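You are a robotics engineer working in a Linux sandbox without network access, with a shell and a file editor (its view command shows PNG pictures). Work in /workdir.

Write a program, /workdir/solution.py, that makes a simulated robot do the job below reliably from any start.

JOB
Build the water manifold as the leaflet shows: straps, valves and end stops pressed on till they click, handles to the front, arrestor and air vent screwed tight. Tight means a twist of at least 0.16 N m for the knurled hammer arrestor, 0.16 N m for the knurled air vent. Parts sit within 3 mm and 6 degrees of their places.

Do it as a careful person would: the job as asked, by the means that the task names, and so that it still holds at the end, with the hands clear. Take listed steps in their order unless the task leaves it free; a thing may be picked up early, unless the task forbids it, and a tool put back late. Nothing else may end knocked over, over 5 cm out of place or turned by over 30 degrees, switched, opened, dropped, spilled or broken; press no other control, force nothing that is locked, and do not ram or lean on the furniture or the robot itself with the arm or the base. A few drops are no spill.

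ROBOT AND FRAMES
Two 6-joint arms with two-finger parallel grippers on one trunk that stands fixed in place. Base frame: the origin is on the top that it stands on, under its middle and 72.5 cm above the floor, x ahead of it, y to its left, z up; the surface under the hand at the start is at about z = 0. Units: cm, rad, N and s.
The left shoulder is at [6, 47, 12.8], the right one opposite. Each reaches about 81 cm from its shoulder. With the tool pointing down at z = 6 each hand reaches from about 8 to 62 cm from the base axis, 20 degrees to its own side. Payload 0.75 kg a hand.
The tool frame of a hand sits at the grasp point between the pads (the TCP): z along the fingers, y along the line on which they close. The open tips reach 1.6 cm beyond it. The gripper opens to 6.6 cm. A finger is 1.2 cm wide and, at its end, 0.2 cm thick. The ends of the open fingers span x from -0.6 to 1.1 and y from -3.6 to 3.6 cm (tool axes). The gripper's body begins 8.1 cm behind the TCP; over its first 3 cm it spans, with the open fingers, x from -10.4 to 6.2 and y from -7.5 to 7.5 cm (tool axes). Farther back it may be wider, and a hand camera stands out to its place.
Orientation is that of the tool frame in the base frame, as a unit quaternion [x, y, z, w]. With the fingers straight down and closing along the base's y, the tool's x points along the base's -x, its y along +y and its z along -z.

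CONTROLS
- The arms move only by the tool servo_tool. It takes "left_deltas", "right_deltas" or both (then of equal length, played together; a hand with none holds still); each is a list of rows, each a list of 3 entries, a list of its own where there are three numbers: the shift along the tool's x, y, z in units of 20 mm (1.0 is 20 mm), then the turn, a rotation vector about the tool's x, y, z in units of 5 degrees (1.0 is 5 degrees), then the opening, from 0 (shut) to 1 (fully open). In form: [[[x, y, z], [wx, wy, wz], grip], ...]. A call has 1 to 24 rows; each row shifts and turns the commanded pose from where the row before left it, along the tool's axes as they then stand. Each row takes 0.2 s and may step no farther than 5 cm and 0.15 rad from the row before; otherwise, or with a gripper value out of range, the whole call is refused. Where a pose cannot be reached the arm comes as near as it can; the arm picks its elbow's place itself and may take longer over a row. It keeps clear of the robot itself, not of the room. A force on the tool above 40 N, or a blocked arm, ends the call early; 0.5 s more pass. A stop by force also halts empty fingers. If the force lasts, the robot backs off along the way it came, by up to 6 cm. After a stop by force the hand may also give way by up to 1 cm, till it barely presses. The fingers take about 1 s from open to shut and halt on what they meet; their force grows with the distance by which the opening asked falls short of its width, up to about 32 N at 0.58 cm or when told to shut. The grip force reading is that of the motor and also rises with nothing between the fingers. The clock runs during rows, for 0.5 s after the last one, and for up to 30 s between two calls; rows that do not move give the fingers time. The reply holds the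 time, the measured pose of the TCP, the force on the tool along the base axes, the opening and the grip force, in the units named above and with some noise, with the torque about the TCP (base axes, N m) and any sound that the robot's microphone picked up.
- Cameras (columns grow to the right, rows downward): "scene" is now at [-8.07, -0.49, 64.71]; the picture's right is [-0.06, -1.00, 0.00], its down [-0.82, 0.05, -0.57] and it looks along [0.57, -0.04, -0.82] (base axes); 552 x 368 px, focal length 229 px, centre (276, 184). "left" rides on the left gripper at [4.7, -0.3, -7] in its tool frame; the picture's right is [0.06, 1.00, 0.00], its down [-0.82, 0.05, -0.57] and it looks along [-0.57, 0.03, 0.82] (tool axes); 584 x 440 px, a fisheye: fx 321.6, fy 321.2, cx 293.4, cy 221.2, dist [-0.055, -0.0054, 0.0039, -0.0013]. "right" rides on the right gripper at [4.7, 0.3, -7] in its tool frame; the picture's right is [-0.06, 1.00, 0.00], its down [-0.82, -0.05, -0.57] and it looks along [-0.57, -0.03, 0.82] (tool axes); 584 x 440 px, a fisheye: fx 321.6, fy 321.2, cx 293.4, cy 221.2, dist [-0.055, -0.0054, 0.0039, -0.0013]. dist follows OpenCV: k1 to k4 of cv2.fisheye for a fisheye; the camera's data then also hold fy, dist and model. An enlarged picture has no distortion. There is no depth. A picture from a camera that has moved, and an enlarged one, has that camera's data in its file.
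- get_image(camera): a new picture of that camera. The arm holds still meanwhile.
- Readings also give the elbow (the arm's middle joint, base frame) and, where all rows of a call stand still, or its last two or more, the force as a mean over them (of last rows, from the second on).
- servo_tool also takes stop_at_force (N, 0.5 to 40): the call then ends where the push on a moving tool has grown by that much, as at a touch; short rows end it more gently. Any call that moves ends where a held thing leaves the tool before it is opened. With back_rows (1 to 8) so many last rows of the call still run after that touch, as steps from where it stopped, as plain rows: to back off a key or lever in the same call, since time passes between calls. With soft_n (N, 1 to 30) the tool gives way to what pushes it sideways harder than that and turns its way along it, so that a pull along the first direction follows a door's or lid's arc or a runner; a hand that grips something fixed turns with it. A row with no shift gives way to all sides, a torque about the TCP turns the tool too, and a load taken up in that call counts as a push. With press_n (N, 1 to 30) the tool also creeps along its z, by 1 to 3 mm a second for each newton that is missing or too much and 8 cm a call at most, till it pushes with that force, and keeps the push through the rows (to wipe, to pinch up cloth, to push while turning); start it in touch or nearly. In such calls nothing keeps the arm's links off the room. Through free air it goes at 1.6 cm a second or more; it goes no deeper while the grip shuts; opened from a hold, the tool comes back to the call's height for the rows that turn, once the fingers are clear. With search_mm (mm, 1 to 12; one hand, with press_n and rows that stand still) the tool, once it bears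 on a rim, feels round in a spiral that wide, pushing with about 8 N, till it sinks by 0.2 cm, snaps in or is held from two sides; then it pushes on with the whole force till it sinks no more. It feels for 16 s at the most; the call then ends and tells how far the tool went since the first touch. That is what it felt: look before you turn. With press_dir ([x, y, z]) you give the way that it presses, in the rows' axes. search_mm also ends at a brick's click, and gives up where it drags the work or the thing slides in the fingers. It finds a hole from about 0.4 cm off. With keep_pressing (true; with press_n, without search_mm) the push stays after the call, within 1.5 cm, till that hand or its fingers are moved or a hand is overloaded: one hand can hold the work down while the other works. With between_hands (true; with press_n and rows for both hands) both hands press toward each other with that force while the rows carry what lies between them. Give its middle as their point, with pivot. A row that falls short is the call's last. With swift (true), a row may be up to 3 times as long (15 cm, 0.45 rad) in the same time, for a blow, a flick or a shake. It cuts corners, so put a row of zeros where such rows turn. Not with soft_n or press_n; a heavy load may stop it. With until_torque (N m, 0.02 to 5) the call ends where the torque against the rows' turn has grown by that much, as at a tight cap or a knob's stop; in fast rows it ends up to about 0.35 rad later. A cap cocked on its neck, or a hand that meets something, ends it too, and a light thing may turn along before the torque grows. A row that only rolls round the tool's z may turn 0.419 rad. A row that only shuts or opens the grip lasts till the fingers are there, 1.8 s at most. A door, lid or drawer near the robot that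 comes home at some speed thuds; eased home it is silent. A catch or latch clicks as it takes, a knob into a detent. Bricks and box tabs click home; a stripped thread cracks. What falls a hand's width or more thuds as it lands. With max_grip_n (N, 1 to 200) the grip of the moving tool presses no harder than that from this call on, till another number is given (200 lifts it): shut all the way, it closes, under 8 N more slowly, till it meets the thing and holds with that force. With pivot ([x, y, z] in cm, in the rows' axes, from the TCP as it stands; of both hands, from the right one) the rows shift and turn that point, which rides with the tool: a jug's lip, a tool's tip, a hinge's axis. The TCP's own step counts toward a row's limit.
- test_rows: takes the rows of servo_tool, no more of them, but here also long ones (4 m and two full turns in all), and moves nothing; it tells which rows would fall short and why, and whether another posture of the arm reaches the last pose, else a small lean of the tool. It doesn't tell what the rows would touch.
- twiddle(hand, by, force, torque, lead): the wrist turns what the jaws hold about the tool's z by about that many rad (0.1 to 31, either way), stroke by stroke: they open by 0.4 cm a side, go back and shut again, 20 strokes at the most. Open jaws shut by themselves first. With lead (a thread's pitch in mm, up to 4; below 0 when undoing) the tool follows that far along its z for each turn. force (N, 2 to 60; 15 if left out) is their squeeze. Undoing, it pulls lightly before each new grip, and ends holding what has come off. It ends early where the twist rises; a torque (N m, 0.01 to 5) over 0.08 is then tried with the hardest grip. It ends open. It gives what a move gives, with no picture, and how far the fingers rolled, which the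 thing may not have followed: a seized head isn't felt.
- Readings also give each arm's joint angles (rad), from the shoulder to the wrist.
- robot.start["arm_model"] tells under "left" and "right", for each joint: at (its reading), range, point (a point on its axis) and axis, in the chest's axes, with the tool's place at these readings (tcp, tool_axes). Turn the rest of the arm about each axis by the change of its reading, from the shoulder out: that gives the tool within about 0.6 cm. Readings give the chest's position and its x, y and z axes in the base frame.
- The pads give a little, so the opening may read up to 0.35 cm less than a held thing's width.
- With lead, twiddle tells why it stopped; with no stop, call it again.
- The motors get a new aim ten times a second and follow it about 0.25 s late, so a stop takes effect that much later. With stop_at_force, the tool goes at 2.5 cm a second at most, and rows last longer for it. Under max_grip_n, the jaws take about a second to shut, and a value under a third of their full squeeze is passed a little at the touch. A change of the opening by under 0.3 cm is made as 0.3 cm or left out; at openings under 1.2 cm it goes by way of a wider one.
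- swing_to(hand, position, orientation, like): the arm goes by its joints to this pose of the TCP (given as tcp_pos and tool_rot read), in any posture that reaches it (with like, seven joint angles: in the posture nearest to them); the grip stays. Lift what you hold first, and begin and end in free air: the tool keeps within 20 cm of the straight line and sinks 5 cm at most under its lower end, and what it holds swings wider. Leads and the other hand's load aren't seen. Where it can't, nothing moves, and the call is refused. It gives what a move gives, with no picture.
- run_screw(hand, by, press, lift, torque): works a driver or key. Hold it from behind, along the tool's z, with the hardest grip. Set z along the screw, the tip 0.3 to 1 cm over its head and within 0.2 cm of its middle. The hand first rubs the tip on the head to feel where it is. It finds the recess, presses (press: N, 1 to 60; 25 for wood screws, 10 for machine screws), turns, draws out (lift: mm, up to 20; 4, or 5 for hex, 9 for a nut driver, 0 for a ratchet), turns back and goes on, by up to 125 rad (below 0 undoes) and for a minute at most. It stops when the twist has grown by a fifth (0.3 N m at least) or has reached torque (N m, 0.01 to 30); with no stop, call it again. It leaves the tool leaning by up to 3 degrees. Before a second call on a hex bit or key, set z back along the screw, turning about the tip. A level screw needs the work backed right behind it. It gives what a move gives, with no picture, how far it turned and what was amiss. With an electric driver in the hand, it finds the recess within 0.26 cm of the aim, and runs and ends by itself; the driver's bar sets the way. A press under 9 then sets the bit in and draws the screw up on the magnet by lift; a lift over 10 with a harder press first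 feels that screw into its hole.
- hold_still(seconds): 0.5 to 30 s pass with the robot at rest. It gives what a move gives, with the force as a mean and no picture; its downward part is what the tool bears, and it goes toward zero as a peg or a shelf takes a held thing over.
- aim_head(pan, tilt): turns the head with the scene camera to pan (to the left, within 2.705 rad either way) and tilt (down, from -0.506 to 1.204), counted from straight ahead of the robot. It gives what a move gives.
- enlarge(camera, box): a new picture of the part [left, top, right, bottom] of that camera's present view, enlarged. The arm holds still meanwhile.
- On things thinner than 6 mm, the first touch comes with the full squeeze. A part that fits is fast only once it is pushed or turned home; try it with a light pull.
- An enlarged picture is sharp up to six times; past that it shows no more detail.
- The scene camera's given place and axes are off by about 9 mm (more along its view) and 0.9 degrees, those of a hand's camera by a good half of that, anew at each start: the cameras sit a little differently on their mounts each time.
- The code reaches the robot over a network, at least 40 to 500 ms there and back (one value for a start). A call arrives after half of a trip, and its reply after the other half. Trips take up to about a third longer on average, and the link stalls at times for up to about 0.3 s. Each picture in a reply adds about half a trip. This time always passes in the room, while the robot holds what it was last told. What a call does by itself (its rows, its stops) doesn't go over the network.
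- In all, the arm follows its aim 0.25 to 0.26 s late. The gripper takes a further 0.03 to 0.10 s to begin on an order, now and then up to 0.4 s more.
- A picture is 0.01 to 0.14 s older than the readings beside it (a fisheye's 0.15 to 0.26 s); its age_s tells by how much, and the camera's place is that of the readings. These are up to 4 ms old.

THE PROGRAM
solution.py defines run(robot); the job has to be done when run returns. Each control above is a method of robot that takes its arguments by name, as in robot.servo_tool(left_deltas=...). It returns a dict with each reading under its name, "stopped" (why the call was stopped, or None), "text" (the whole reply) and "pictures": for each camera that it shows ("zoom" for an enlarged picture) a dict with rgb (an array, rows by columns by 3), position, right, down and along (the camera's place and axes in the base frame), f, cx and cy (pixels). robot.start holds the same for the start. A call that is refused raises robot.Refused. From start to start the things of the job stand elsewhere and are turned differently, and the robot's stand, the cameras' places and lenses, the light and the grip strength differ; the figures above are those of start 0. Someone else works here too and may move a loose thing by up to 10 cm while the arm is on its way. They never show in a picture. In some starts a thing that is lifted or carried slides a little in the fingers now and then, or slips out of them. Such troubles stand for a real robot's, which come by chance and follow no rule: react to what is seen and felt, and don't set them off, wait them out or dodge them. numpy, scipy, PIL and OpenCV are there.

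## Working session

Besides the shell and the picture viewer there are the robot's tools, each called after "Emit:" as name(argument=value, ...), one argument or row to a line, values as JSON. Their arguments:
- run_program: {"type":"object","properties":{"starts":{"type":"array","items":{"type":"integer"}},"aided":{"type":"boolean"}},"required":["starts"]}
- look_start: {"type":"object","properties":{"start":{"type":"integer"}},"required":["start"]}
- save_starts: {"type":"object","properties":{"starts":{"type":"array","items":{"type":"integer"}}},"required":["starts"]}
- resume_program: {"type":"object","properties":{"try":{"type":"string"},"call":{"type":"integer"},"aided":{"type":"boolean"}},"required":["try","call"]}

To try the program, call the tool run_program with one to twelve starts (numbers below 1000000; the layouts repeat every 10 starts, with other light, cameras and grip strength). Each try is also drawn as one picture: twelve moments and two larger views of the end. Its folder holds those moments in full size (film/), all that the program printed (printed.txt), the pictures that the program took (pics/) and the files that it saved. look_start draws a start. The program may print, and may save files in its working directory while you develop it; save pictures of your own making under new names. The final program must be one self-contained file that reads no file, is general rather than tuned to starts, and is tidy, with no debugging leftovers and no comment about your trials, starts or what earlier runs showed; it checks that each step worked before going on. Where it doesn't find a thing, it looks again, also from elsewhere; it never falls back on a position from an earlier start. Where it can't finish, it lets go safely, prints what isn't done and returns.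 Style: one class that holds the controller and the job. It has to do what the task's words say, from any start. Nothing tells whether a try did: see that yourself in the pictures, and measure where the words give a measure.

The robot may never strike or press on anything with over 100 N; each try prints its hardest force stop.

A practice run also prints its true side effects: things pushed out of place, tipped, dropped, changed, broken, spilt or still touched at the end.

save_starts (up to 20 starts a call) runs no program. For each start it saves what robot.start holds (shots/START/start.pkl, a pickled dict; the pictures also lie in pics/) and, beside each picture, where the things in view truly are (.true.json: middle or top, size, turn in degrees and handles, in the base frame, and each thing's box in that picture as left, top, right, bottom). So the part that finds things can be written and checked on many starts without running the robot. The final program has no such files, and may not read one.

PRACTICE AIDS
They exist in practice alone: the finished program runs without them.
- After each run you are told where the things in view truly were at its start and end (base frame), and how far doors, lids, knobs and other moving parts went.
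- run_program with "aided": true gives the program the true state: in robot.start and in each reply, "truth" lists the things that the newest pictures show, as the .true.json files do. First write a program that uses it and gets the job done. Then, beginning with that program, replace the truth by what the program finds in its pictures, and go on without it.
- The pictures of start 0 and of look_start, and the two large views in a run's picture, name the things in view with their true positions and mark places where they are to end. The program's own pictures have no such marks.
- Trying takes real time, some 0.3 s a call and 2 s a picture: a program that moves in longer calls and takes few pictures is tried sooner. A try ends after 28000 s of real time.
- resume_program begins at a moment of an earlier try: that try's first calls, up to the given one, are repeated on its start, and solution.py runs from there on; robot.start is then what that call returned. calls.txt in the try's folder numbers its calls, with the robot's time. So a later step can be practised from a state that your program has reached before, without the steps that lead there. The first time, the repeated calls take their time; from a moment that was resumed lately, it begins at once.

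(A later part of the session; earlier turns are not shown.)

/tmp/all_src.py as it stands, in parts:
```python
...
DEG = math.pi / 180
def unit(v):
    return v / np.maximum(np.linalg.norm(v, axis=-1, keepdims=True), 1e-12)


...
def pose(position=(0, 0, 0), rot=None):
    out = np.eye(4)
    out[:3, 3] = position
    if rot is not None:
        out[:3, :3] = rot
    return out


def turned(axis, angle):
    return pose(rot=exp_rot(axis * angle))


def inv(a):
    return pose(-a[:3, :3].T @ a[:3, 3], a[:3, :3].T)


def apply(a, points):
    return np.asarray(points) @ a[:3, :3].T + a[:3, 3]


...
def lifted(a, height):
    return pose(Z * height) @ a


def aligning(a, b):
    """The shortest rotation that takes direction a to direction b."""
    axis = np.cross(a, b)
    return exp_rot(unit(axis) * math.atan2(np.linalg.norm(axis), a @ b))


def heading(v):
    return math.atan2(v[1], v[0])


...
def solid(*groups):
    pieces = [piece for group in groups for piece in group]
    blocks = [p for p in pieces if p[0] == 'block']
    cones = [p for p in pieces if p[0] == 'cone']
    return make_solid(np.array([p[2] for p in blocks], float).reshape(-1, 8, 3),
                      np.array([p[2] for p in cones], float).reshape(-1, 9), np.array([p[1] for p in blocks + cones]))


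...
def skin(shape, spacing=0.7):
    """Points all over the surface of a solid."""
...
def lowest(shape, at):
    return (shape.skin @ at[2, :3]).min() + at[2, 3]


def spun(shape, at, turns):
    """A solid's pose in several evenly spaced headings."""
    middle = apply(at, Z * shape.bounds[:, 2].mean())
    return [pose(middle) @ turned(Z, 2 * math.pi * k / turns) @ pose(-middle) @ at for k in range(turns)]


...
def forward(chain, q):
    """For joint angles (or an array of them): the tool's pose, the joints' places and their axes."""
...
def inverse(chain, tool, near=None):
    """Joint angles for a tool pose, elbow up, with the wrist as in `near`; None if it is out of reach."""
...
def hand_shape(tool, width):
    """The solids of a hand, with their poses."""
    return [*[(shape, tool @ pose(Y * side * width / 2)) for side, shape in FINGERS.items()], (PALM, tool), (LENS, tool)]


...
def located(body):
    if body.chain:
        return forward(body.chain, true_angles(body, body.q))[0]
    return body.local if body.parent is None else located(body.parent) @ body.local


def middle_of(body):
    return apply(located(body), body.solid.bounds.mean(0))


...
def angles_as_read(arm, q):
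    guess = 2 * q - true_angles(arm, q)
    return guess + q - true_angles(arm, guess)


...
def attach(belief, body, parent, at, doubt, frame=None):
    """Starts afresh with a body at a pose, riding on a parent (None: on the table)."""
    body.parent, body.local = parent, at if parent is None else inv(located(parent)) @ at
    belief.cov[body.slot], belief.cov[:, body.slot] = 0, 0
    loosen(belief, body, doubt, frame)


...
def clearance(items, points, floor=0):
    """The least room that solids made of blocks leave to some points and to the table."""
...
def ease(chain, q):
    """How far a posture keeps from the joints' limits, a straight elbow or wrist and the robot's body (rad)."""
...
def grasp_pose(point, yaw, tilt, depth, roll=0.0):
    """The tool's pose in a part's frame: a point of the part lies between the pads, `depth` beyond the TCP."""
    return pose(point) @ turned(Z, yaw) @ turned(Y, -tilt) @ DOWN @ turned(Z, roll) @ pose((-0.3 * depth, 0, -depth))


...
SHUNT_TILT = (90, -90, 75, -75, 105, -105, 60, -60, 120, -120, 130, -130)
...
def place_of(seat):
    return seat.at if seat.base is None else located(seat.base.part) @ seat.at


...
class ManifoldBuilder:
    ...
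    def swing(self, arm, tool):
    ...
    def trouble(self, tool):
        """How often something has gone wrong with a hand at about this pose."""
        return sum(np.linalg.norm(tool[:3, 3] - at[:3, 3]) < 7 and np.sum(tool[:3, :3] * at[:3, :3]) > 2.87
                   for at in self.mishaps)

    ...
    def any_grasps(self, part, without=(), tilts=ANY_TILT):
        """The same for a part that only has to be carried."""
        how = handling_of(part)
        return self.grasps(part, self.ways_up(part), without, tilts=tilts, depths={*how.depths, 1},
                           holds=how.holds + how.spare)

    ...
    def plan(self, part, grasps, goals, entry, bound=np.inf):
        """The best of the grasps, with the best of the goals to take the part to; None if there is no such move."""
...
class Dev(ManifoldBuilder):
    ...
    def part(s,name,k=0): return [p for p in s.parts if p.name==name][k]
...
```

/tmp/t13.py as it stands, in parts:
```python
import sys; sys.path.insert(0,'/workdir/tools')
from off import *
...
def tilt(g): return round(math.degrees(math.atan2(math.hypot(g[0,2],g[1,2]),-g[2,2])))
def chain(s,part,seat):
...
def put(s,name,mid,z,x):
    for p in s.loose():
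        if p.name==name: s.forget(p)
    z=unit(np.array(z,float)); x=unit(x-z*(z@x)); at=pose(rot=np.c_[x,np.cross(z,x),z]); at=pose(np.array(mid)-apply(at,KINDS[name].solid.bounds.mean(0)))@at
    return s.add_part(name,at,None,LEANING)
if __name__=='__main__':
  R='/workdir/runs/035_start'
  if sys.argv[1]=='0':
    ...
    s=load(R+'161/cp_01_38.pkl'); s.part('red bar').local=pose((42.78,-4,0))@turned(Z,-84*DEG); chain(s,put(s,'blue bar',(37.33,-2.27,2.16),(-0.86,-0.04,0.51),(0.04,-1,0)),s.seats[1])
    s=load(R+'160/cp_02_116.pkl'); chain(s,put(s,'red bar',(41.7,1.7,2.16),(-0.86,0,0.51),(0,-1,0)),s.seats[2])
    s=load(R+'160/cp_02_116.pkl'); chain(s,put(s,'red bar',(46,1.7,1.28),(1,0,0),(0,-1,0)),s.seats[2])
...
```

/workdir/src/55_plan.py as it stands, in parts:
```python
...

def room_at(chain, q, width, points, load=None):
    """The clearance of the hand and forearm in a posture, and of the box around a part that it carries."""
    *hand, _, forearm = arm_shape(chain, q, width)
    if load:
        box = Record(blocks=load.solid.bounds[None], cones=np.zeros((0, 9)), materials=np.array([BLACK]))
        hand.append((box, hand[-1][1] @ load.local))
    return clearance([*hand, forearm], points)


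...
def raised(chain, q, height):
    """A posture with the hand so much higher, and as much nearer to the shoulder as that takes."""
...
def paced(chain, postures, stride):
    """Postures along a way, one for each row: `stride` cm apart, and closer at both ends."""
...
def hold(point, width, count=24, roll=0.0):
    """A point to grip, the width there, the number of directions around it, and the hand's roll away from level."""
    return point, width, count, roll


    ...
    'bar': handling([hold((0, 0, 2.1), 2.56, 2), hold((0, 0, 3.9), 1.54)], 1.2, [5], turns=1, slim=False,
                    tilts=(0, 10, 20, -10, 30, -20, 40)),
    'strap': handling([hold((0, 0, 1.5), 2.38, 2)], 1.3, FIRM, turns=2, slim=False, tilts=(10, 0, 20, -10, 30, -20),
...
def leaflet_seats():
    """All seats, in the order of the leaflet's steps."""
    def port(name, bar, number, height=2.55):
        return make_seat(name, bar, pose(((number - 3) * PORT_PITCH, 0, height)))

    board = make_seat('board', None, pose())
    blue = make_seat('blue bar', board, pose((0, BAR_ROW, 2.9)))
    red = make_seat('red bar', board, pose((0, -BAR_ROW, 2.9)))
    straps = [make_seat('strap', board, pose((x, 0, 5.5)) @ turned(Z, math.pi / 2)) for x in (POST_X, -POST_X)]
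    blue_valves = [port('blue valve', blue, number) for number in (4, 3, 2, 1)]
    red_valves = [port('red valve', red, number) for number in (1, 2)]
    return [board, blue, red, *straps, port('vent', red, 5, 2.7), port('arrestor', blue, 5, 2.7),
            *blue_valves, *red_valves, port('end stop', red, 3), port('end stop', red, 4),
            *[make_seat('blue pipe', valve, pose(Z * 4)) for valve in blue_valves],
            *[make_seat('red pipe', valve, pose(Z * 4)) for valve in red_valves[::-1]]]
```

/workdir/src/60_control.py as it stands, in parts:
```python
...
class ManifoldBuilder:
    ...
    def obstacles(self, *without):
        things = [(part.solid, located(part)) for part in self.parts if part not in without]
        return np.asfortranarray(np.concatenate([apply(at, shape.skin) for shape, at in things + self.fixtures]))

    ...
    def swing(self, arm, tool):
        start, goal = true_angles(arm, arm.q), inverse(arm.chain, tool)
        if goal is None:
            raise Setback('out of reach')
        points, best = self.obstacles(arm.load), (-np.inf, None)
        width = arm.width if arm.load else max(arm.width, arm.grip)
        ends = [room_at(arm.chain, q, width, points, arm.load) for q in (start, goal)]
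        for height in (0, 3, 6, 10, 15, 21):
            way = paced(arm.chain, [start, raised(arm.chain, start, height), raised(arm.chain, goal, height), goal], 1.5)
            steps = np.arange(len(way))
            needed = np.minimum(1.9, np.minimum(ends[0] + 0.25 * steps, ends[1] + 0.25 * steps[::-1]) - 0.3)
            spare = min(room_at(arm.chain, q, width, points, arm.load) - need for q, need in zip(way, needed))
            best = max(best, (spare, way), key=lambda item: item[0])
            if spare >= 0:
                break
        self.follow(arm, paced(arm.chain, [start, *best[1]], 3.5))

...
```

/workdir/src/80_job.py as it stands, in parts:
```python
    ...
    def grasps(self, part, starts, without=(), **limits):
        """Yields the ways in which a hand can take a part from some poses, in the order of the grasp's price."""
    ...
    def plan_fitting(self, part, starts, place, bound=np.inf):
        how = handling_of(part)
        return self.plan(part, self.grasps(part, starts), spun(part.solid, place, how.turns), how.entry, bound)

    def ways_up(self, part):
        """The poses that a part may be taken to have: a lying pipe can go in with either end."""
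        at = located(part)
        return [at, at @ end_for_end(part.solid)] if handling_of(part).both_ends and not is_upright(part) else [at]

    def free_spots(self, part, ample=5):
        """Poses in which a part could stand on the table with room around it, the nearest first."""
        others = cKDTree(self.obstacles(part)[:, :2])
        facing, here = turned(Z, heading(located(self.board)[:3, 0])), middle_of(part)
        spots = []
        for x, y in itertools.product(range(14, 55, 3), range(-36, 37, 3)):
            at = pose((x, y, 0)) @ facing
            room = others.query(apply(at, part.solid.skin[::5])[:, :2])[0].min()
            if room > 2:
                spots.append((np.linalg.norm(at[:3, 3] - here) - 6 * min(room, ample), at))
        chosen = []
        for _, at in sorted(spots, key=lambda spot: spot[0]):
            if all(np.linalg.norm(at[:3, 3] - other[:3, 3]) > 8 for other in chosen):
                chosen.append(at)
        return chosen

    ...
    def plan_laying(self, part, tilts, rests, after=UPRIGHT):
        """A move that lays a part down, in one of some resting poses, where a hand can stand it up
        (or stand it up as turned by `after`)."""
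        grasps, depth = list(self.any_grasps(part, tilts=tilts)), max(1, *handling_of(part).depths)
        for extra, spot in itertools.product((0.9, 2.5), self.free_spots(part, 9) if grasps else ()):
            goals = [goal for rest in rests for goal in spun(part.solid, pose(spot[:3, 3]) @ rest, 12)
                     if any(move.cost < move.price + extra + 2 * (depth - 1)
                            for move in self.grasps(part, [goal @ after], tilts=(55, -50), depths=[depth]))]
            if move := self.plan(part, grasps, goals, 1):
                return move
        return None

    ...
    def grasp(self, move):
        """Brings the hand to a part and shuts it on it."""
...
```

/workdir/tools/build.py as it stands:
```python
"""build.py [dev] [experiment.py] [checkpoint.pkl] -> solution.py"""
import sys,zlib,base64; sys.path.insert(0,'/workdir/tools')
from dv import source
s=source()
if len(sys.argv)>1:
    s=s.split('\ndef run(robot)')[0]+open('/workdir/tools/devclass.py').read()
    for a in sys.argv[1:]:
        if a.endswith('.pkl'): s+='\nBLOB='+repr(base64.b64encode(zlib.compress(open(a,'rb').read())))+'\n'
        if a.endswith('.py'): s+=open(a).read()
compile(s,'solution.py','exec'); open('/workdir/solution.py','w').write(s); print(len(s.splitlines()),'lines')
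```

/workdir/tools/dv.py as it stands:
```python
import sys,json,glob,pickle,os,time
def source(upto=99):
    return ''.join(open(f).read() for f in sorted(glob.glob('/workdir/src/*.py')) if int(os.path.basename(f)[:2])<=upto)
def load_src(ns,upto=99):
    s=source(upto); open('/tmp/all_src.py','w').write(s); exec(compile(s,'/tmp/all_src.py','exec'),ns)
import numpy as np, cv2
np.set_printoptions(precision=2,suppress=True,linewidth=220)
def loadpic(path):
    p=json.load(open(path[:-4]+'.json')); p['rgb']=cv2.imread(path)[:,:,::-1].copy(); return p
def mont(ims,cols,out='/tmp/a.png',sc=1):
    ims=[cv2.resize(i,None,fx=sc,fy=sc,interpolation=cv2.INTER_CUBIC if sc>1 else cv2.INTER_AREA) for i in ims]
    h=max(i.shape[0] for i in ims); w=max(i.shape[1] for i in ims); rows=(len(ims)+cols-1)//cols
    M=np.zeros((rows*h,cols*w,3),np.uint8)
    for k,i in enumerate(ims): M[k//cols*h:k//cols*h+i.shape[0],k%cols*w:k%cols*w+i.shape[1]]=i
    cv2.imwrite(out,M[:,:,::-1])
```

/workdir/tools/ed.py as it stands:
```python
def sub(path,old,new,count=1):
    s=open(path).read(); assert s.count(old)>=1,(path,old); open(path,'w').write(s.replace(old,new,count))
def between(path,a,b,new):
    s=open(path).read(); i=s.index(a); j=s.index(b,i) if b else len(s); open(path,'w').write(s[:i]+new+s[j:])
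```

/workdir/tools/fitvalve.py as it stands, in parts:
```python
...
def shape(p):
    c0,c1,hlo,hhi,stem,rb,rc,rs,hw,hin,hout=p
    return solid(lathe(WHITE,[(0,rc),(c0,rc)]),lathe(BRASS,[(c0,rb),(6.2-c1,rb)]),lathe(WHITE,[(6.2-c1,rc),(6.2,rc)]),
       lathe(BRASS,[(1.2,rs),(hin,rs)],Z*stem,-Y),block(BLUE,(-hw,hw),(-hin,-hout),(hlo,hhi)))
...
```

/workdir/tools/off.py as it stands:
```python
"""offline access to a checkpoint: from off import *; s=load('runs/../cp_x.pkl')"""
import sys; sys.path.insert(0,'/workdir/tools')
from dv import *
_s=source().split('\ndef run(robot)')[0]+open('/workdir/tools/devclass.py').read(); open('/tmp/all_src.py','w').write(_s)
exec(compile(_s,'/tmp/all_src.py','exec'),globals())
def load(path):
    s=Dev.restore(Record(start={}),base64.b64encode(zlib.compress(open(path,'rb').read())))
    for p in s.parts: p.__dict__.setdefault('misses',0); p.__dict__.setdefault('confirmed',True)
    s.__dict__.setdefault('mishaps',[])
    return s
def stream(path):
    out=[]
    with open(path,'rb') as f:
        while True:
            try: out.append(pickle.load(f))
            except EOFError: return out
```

```bash
cd /workdir && cp -r src src_bak_038 && cat > /tmp/p.py <<'EOF'
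import sys; sys.path.insert(0,'/workdir/tools')
from ed import *
J='/workdir/src/80_job.py'; P='/workdir/src/55_plan.py'; C='/workdir/src/60_control.py'
between(J,"    def free_spots(self, part, ample=5):","        chosen = []",'''    def taken_ground(self, part):
        """The points of the table that are covered by other things, or where something has gone wrong."""
        return cKDTree(np.r_[self.obstacles(part)[:, :2], np.reshape([at[:2, 3] for at in self.mishaps], (-1, 2))])

    def free_spots(self, part, ample=5):
        """Poses in which a part could stand on the table with room around it, the nearest first."""
        taken, here = self.taken_ground(part), middle_of(part)
        spots = []
        for x, y in itertools.product(range(14, 55, 3), range(-36, 37, 3)):
            at = pose((x, y, 0)) @ turned(Z, heading(located(self.board)[:3, 0]))
            if (room := room_around(part.solid, at, taken)) > 2:
                spots.append((np.linalg.norm(at[:3, 3] - here) - 6 * min(room, ample), at))
''')
sub(J,'''        for extra, spot in itertools.product((0.9, 2.5), self.free_spots(part, 9) if grasps else ()):
            goals = [goal for rest in rests for goal in spun(part.solid, pose(spot[:3, 3]) @ rest, 12)
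                     if any(move.cost < move.price + extra + 2 * (depth - 1)
                            for move in self.grasps(part, [goal @ after], tilts=(55, -50), depths=[depth]))]
''','''        taken = self.taken_ground(part)
        for extra, spot in itertools.product((0.9, 2.5), self.free_spots(part, 9) if grasps else ()):
            goals = [goal for rest in rests for goal in spun(part.solid, pose(spot[:3, 3]) @ rest, 12)
                     if room_around(part.solid, goal, taken) > 2
                     and any(move.cost < move.price + extra + 2 * (depth - 1)
                             for move in self.grasps(part, [goal @ after], tilts=(55, -50), depths=[depth]))]
''')
sub(P,'''def room_at(chain''','''def room_around(shape, at, taken):
    """How far a solid is, seen from above, from the points in a tree."""
    return taken.query(apply(at, shape.skin[::5])[:, :2])[0].min()


def room_at(chain''')
sub(P,'''                    tilts=(0, 10, 20, -10, 30, -20, 40)),''','''                    tilts=(0, 10, 20, -10, 30, -20, 40),
                    spare=[hold((x, 0, 1.25), 2.5, 4, math.pi / 2) for x in (2.7, -2.7)]),''')
sub(C,'''        for height in (0, 3, 6, 10, 15, 21):
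            way = paced(arm.chain, [start, raised(arm.chain, start, height), raised(arm.chain, goal, height), goal], 1.5)
''','''        heights = forward(arm.chain, np.array([start, goal]))[0][:, 2, 3]
        for rise in (0, 2.5, 5, 7.5, 10, 13, 17, 22, 28):
            tops = [raised(arm.chain, q, heights.min() + rise - height) for q, height in zip((start, goal), heights)]
            way = paced(arm.chain, [start, *tops, goal], 1.5)
''')
EOF
python3 /tmp/p.py && cat > /tmp/t14.py <<'EOF'
import sys; sys.path.insert(0,'/tmp')
from t13 import *
R='/workdir/runs/037_start'
if sys.argv[1]=='0':
    s=load(R+'171/cp_01_72.pkl'); b=s.part('blue bar'); at=b.local.copy()
    chain(s,b,s.seats[1])
    b.local=at; s.part('red bar').local=pose((40.18,-5.72,0))@turned(Z,-90*DEG); chain(s,b,s.seats[1]); print(b.local)
else:
    s=load(R+'176/cp_01_38.pkl'); 
    for a in s.arms: a.load=None
    b=put(s,'blue bar',(26.91,-3.04,3.24),(0.777,-0.63,0),(-0.63,-0.777,0)); chain(s,b,s.seats[1])
    b=put(s,'blue bar',(26.91,-3.04,3.24),(-0.777,0.63,0),(-0.63,-0.777,0)); chain(s,b,s.seats[1])
EOF
export OMP_NUM_THREADS=1; (timeout 500 python3 /tmp/t14.py 0 & timeout 500 python3 /tmp/t14.py 1; wait)
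```

```text
blue bar detour4.4/45/1.54 fit0.5/20/2.56 2s
blue bar NONE acc=True 3s
blue bar NONE acc=False 7s
blue bar NONE acc=False 7s
[[-0.01 -0.59 -0.81 32.31]
 [-1.   -0.    0.01 -5.25]
 [-0.    0.81 -0.59  5.47]
 [ 0.    0.    0.    1.  ]]
```

```bash
cd /workdir && cat > /tmp/t15.py <<'EOF'
import sys; sys.path.insert(0,'/tmp')
from t13 import *
R='/workdir/runs/037_start'
s=load(R+'171/cp_01_72.pkl'); b=s.part('blue bar'); at=b.local; around=s.obstacles(b)
for depth in (0.3,1,1.5):
  for yaw in (90,270):
    for tl in (90,-90):
      for gap in (1.8,0.9):
        g=grasp_pose((2.7,0,1.25),yaw*DEG,tl*DEG,depth,math.pi/2); tool=at@g
        if tool[2,2]>0: continue
        room=clearance(hand_shape(g,2.5+0.8)+hand_shape(g,2.5+gap),b.solid.skin,-99)
        for arm in s.arms:
            q=inverse(arm.chain,tool)
            print(depth,yaw,tl,gap,arm.side,round(room,2),round(ease(arm.chain,q),2),None if q is None else round(room_at(arm.chain,q,2.5+gap-0.4,around),2),s.trouble(tool))
EOF
OMP_NUM_THREADS=1 python3 /tmp/t15.py
```

```text
0.3 90 -90 1.8 left 0.4 0.04 0.54 0
0.3 90 -90 1.8 right 0.4 0.08 0.54 0
0.3 90 -90 0.9 left 0.4 0.04 0.75 0
0.3 90 -90 0.9 right 0.4 0.08 0.75 0
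0.3 270 90 1.8 left 0.4 -0.03 0.53 0
0.3 270 90 1.8 right 0.4 0.16 0.53 0
0.3 270 90 0.9 left 0.4 -0.03 0.75 0
0.3 270 90 0.9 right 0.4 0.16 0.75 0
1 90 -90 1.8 left 0.39 0.02 0.96 0
1 90 -90 1.8 right 0.39 0.08 0.96 0
1 90 -90 0.9 left 0.39 0.02 1.23 0
1 90 -90 0.9 right 0.39 0.08 1.23 0
1 270 90 1.8 left 0.39 -0.04 0.96 0
1 270 90 1.8 right 0.39 0.12 0.96 0
1 270 90 0.9 left 0.39 -0.04 1.23 0
1 270 90 0.9 right 0.39 0.12 1.23 0
1.5 90 -90 1.8 left 0.41 -0.0 1.34 0
1.5 90 -90 1.8 right 0.41 0.07 1.34 0
1.5 90 -90 0.9 left 0.41 -0.0 1.58 0
1.5 90 -90 0.9 right 0.41 0.07 1.58 0
1.5 270 90 1.8 left 0.41 -0.04 1.34 0
1.5 270 90 1.8 right 0.41 0.1 1.34 0
1.5 270 90 0.9 left 0.41 -0.04 1.57 0
1.5 270 90 0.9 right 0.41 0.1 1.57 0
```

```bash
cd /workdir && sed -i 's/hold((x, 0, 1.25), 2.5, 4, math.pi \/ 2)/hold((x, 0, 1.25), 2.5, roll=math.pi \/ 2)/' src/55_plan.py && export OMP_NUM_THREADS=1; (timeout 500 python3 /tmp/t14.py 0 & timeout 500 python3 /tmp/t13.py 0; wait)
```

```text
blue bar fit4.5/30/1.54 1s
blue bar fit4.7/30/1.54 1s
blue bar shunt3.9/90/2.5 detour3.9/55/1.54 fit0.4/10/2.56 8s
red bar detour4.3/55/1.54 fit3.3/30/1.54 6s
red bar NONE acc=True 3s
blue bar shunt4.6/90/2.5 detour6.8/50/1.54 fit0.7/20/2.56 7s
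[[ 0. -1.  0. 47.]
 [ 1.  0.  0.  0.]
 [ 0.  0.  1.  0.]
 [ 0.  0.  0.  1.]]
red bar shunt3.2/75/1.54 detour4.0/55/1.54 fit3.3/30/1.54 8s
```

```bash
cd /workdir && cat > /tmp/t15.py <<'EOF'
import sys; sys.path.insert(0,'/tmp')
from t13 import *
R='/workdir/runs/035_start'
s=load(R+'160/cp_02_116.pkl'); part=put(s,'red bar',(46,1.7,1.28),(1,0,0),(0,-1,0))
print([(p.name,middle_of(p).round(0).tolist()) for p in s.parts])
gs=list(s.any_grasps(part,tilts=SHUNT_TILT)); print(len(gs),[(g.arm.side,tilt(g.grasp),g.width,round(g.cost,1)) for g in gs[:30]])
at=located(part)
level = pose(rot=aligning(at[:3, 2], unit(at[:3, 2] * (1, 1, 0) + 1e-9)) @ at[:3, :3])
level = pose(-apply(level, part.solid.bounds.mean(0)) * (1, 1, 0) - Z * lowest(part.solid, level)) @ level
taken=s.taken_ground(part)
for spot in s.free_spots(part,9):
    print(spot[:2,3])
    for goal in spun(part.solid,pose(spot[:3,3])@level,12):
        r=room_around(part.solid,goal,taken)
        if r>1:
            c=[m.cost-m.price for m in s.grasps(part,[goal],tilts=(55,-50),depths=[1])]
            m=s.plan(part,gs,[goal],1)
            print('   ',round(heading(goal[:3,2])/DEG),round(r,1),np.round(c,1),m and round(m.cost,1))
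EOF
OMP_NUM_THREADS=1 python3 /tmp/t15.py
```

```text
[('board', [32.0, -0.0, 3.0]), ('rack', [48.0, 30.0, 1.0]), ('blue pipe', [53.0, 33.0, 5.0]), ('red pipe', [53.0, 28.0, 5.0]), ('blue pipe', [43.0, 33.0, 5.0]), ('red pipe', [48.0, 28.0, 5.0]), ('blue pipe', [43.0, 28.0, 5.0]), ('blue pipe', [48.0, 33.0, 5.0]), ('leaflet', [64.0, 1.0, 13.0]), ('strap', [37.0, 40.0, 1.0]), ('strap', [35.0, -39.0, 1.0]), ('arrestor', [42.0, -25.0, 5.0]), ('red valve', [23.0, -32.0, 3.0]), ('blue valve', [33.0, 25.0, 3.0]), ('blue valve', [20.0, 21.0, 3.0]), ('blue valve', [26.0, 28.0, 3.0]), ('blue valve', [17.0, 27.0, 3.0]), ('red valve', [17.0, -17.0, 3.0]), ('end stop', [32.0, -26.0, 1.0]), ('end stop', [23.0, -24.0, 1.0]), ('vent', [41.0, -32.0, 4.0]), ('blue bar', [36.0, -0.0, 5.0]), ('red bar', [46.0, 2.0, 1.0])]
28 [('left', 90, 1.54, np.float64(4.3)), ('right', 90, 2.5, np.float64(3.1)), ('right', 90, 2.5, np.float64(3.1)), ('left', 90, 2.5, np.float64(3.1)), ('right', 90, 2.5, np.float64(3.4)), ('right', 90, 2.5, np.float64(3.2)), ('left', 90, 2.5, np.float64(3.2)), ('left', 90, 2.5, np.float64(4.0)), ('left', 90, 2.5, np.float64(3.2)), ('right', 90, 2.5, np.float64(4.3)), ('left', 90, 2.5, np.float64(3.4)), ('left', 90, 2.5, np.float64(3.9)), ('left', 90, 2.5, np.float64(3.4)), ('left', 90, 2.5, np.float64(3.5)), ('left', 90, 1.54, np.float64(5.4)), ('right', 90, 2.5, np.float64(4.6)), ('right', 90, 2.5, np.float64(4.6)), ('left', 90, 2.5, np.float64(4.6)), ('right', 90, 2.5, np.float64(4.9)), ('right', 90, 2.5, np.float64(4.7)), ('left', 90, 2.5, np.float64(4.7)), ('left', 90, 2.5, np.float64(5.5)), ('left', 90, 2.5, np.float64(4.7)), ('right', 90, 2.5, np.float64(5.8)), ('left', 90, 2.5, np.float64(4.9)), ('left', 90, 2.5, np.float64(5.4)), ('left', 90, 2.5, np.float64(4.9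)), ('left', 90, 2.5, np.float64(5.0))]
[47.  3.]
    0 4.1 [] 3.3
    -180 4.1 [] None
[50. -6.]
    0 4.2 [] 3.2
    -180 4.0 [] None
[ 50. -15.]
    0 4.0 [] 3.2
    -180 3.9 [] None
[ 50. -24.]
    0 4.0 [] 3.2
    -180 3.9 [] 3.1
    -150 1.8 [] 3.9
[ 50. -33.]
    0 4.3 [] 3.2
    -180 3.9 [] 3.9
[14.  3.]
    0 4.4 [0.2 0.2 0.7 0.7 0.7 1.6 0.5 0.5 1.  1.  1.1 0.2 0.2 0.6 0.6 0.6 1.5 1.2 0.9 0.9 0.5 0.5 0.9 0.9 0.9] None
    30 1.8 [0.8 0.5 1.  1.1 0.7 0.9 1.2 0.5 0.9 0.9] 4.0
    -180 2.9 [] None
    -30 1.8 [0.3 0.2 0.8 0.7 0.8 1.1 0.5 1.1 1.  1.  0.3 0.2 0.6 0.6 0.6 1.  0.9 1.  1.1 0.5 0.9 0.9 0.9] 3.9
```

```bash
cd /workdir && sed -i 's/if room_around(part.solid, goal, taken) > 2$/if room_around(part.solid, goal, taken) > 1.4/' src/80_job.py && grep -n "room_around" src/*.py && cat tools/rec_survey.py | head -30; export OMP_NUM_THREADS=1; cat > /tmp/t16.py <<'EOF'
import sys; sys.path.insert(0,'/tmp')
from t13 import *
s=load('/workdir/runs/037_start170/'+sorted(f for f in os.listdir('/workdir/runs/037_start170') if f.startswith('cp_01'))[0])
def follow(arm,postures):
    t=forward(arm.chain,np.array(postures))[0]; print(len(postures),'rows z',t[:,2,3].round(1))
s.follow=follow
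arm=s.arms[1]; b=s.part('blue bar')
m=s.plan_fitting(b,s.ways_up(b),place_of(s.seats[1])); arm=m.arm
t0=time.time()
s.swing(arm,located(b)@m.grasp@pose(-Z*5)); print(time.time()-t0)
tool=located(b)@m.grasp
arm.q=angles_as_read(arm,inverse(arm.chain,tool)); attach(s.belief,b,arm,located(b),(0.1,)*6,tool); arm.load=b; arm.width=2.56
arm.q=angles_as_read(arm,inverse(arm.chain,lifted(tool,4)))
s.swing(arm,lifted(m.goal,4.2)@inv(b.local)); print(time.time()-t0)
EOF
python3 /tmp/t16.py
```

```text
src/55_plan.py:36:def room_around(shape, at, taken):
src/80_job.py:73:            if (room := room_around(part.solid, at, taken)) > 2:
src/80_job.py:107:                     if room_around(part.solid, goal, taken) > 1.4
from rec import *
LAY=pickle.load(open('/workdir/layouts.pkl','rb'))
def judge(s,k):
    T=[(n,at) for n,at in LAY[k%10]]; mid=lambda n,at: apply(at,KINDS[n].solid.bounds.mean(0))
    off=middle_of(s.board)-mid(*[t for t in T if t[0]=='board'][0]) if s.board else 0; bad=[]; used=set()
    for p in s.parts:
        if p.name=='leaflet': continue
        c=[(np.linalg.norm(mid(n,at)+off-middle_of(p)),i,at) for i,(n,at) in enumerate(T) if n==p.name and i not in used]
        d,i,at=min(c,key=lambda x:x[0]); L=located(p)
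        ang=math.degrees(math.acos(np.clip(L[:3,2]@at[:3,2],-1,1))); yaw=math.degrees(math.acos(np.clip(L[:3,1]@at[:3,1],-1,1)))
        wrong=d>1.3 or (ang>20 and not('valve' in p.name and ang>160)) or (yaw>20 and p.name.split()[-1] in('valve','bar','board'))
        if d<1.3: used.add(i)
        if wrong or p.fit<0.45: bad.append(f'{"WRONG " if wrong else ""}{p.name}{ls(middle_of(p)[:2])} d{d:.1f} a{ang:.0f} y{yaw:.0f} {p.seen:.0f}/{p.fit:.2f}')
    return ' ; '.join(bad)
if __name__=='__main__':
  G=list(everything())
  for get in G[int(sys.argv[1])::2]:
    k,st,R=get()
    if len(sys.argv)>2 and str(k) not in sys.argv[2:]: continue
    s=Dev(Record(start=st)); feed(s,R[:5]); s.n=k; t0=time.time(); s.survey(); del s.picture
    print(k,f'{time.time()-t0:.0f}s',s.edges.ravel().round(),f'{s.scene.gain:.2f} missing',s.missing(),'|',judge(s,k),flush=True)
    s.checkpoint('S')
18 rows z [27.6 27.  26.4 25.6 24.7 23.7 22.6 21.3 20.  18.6 17.1 15.6 14.  12.3 10.6  8.9  7.7  7.1]
0.07713937759399414
8 rows z [7.9 9.1 9.2 9.4 9.5 9.6 9.6 9.6]
0.13642096519470215
```

```bash
cd /workdir && python3 tools/build.py dev
```

```text
2327 lines
```

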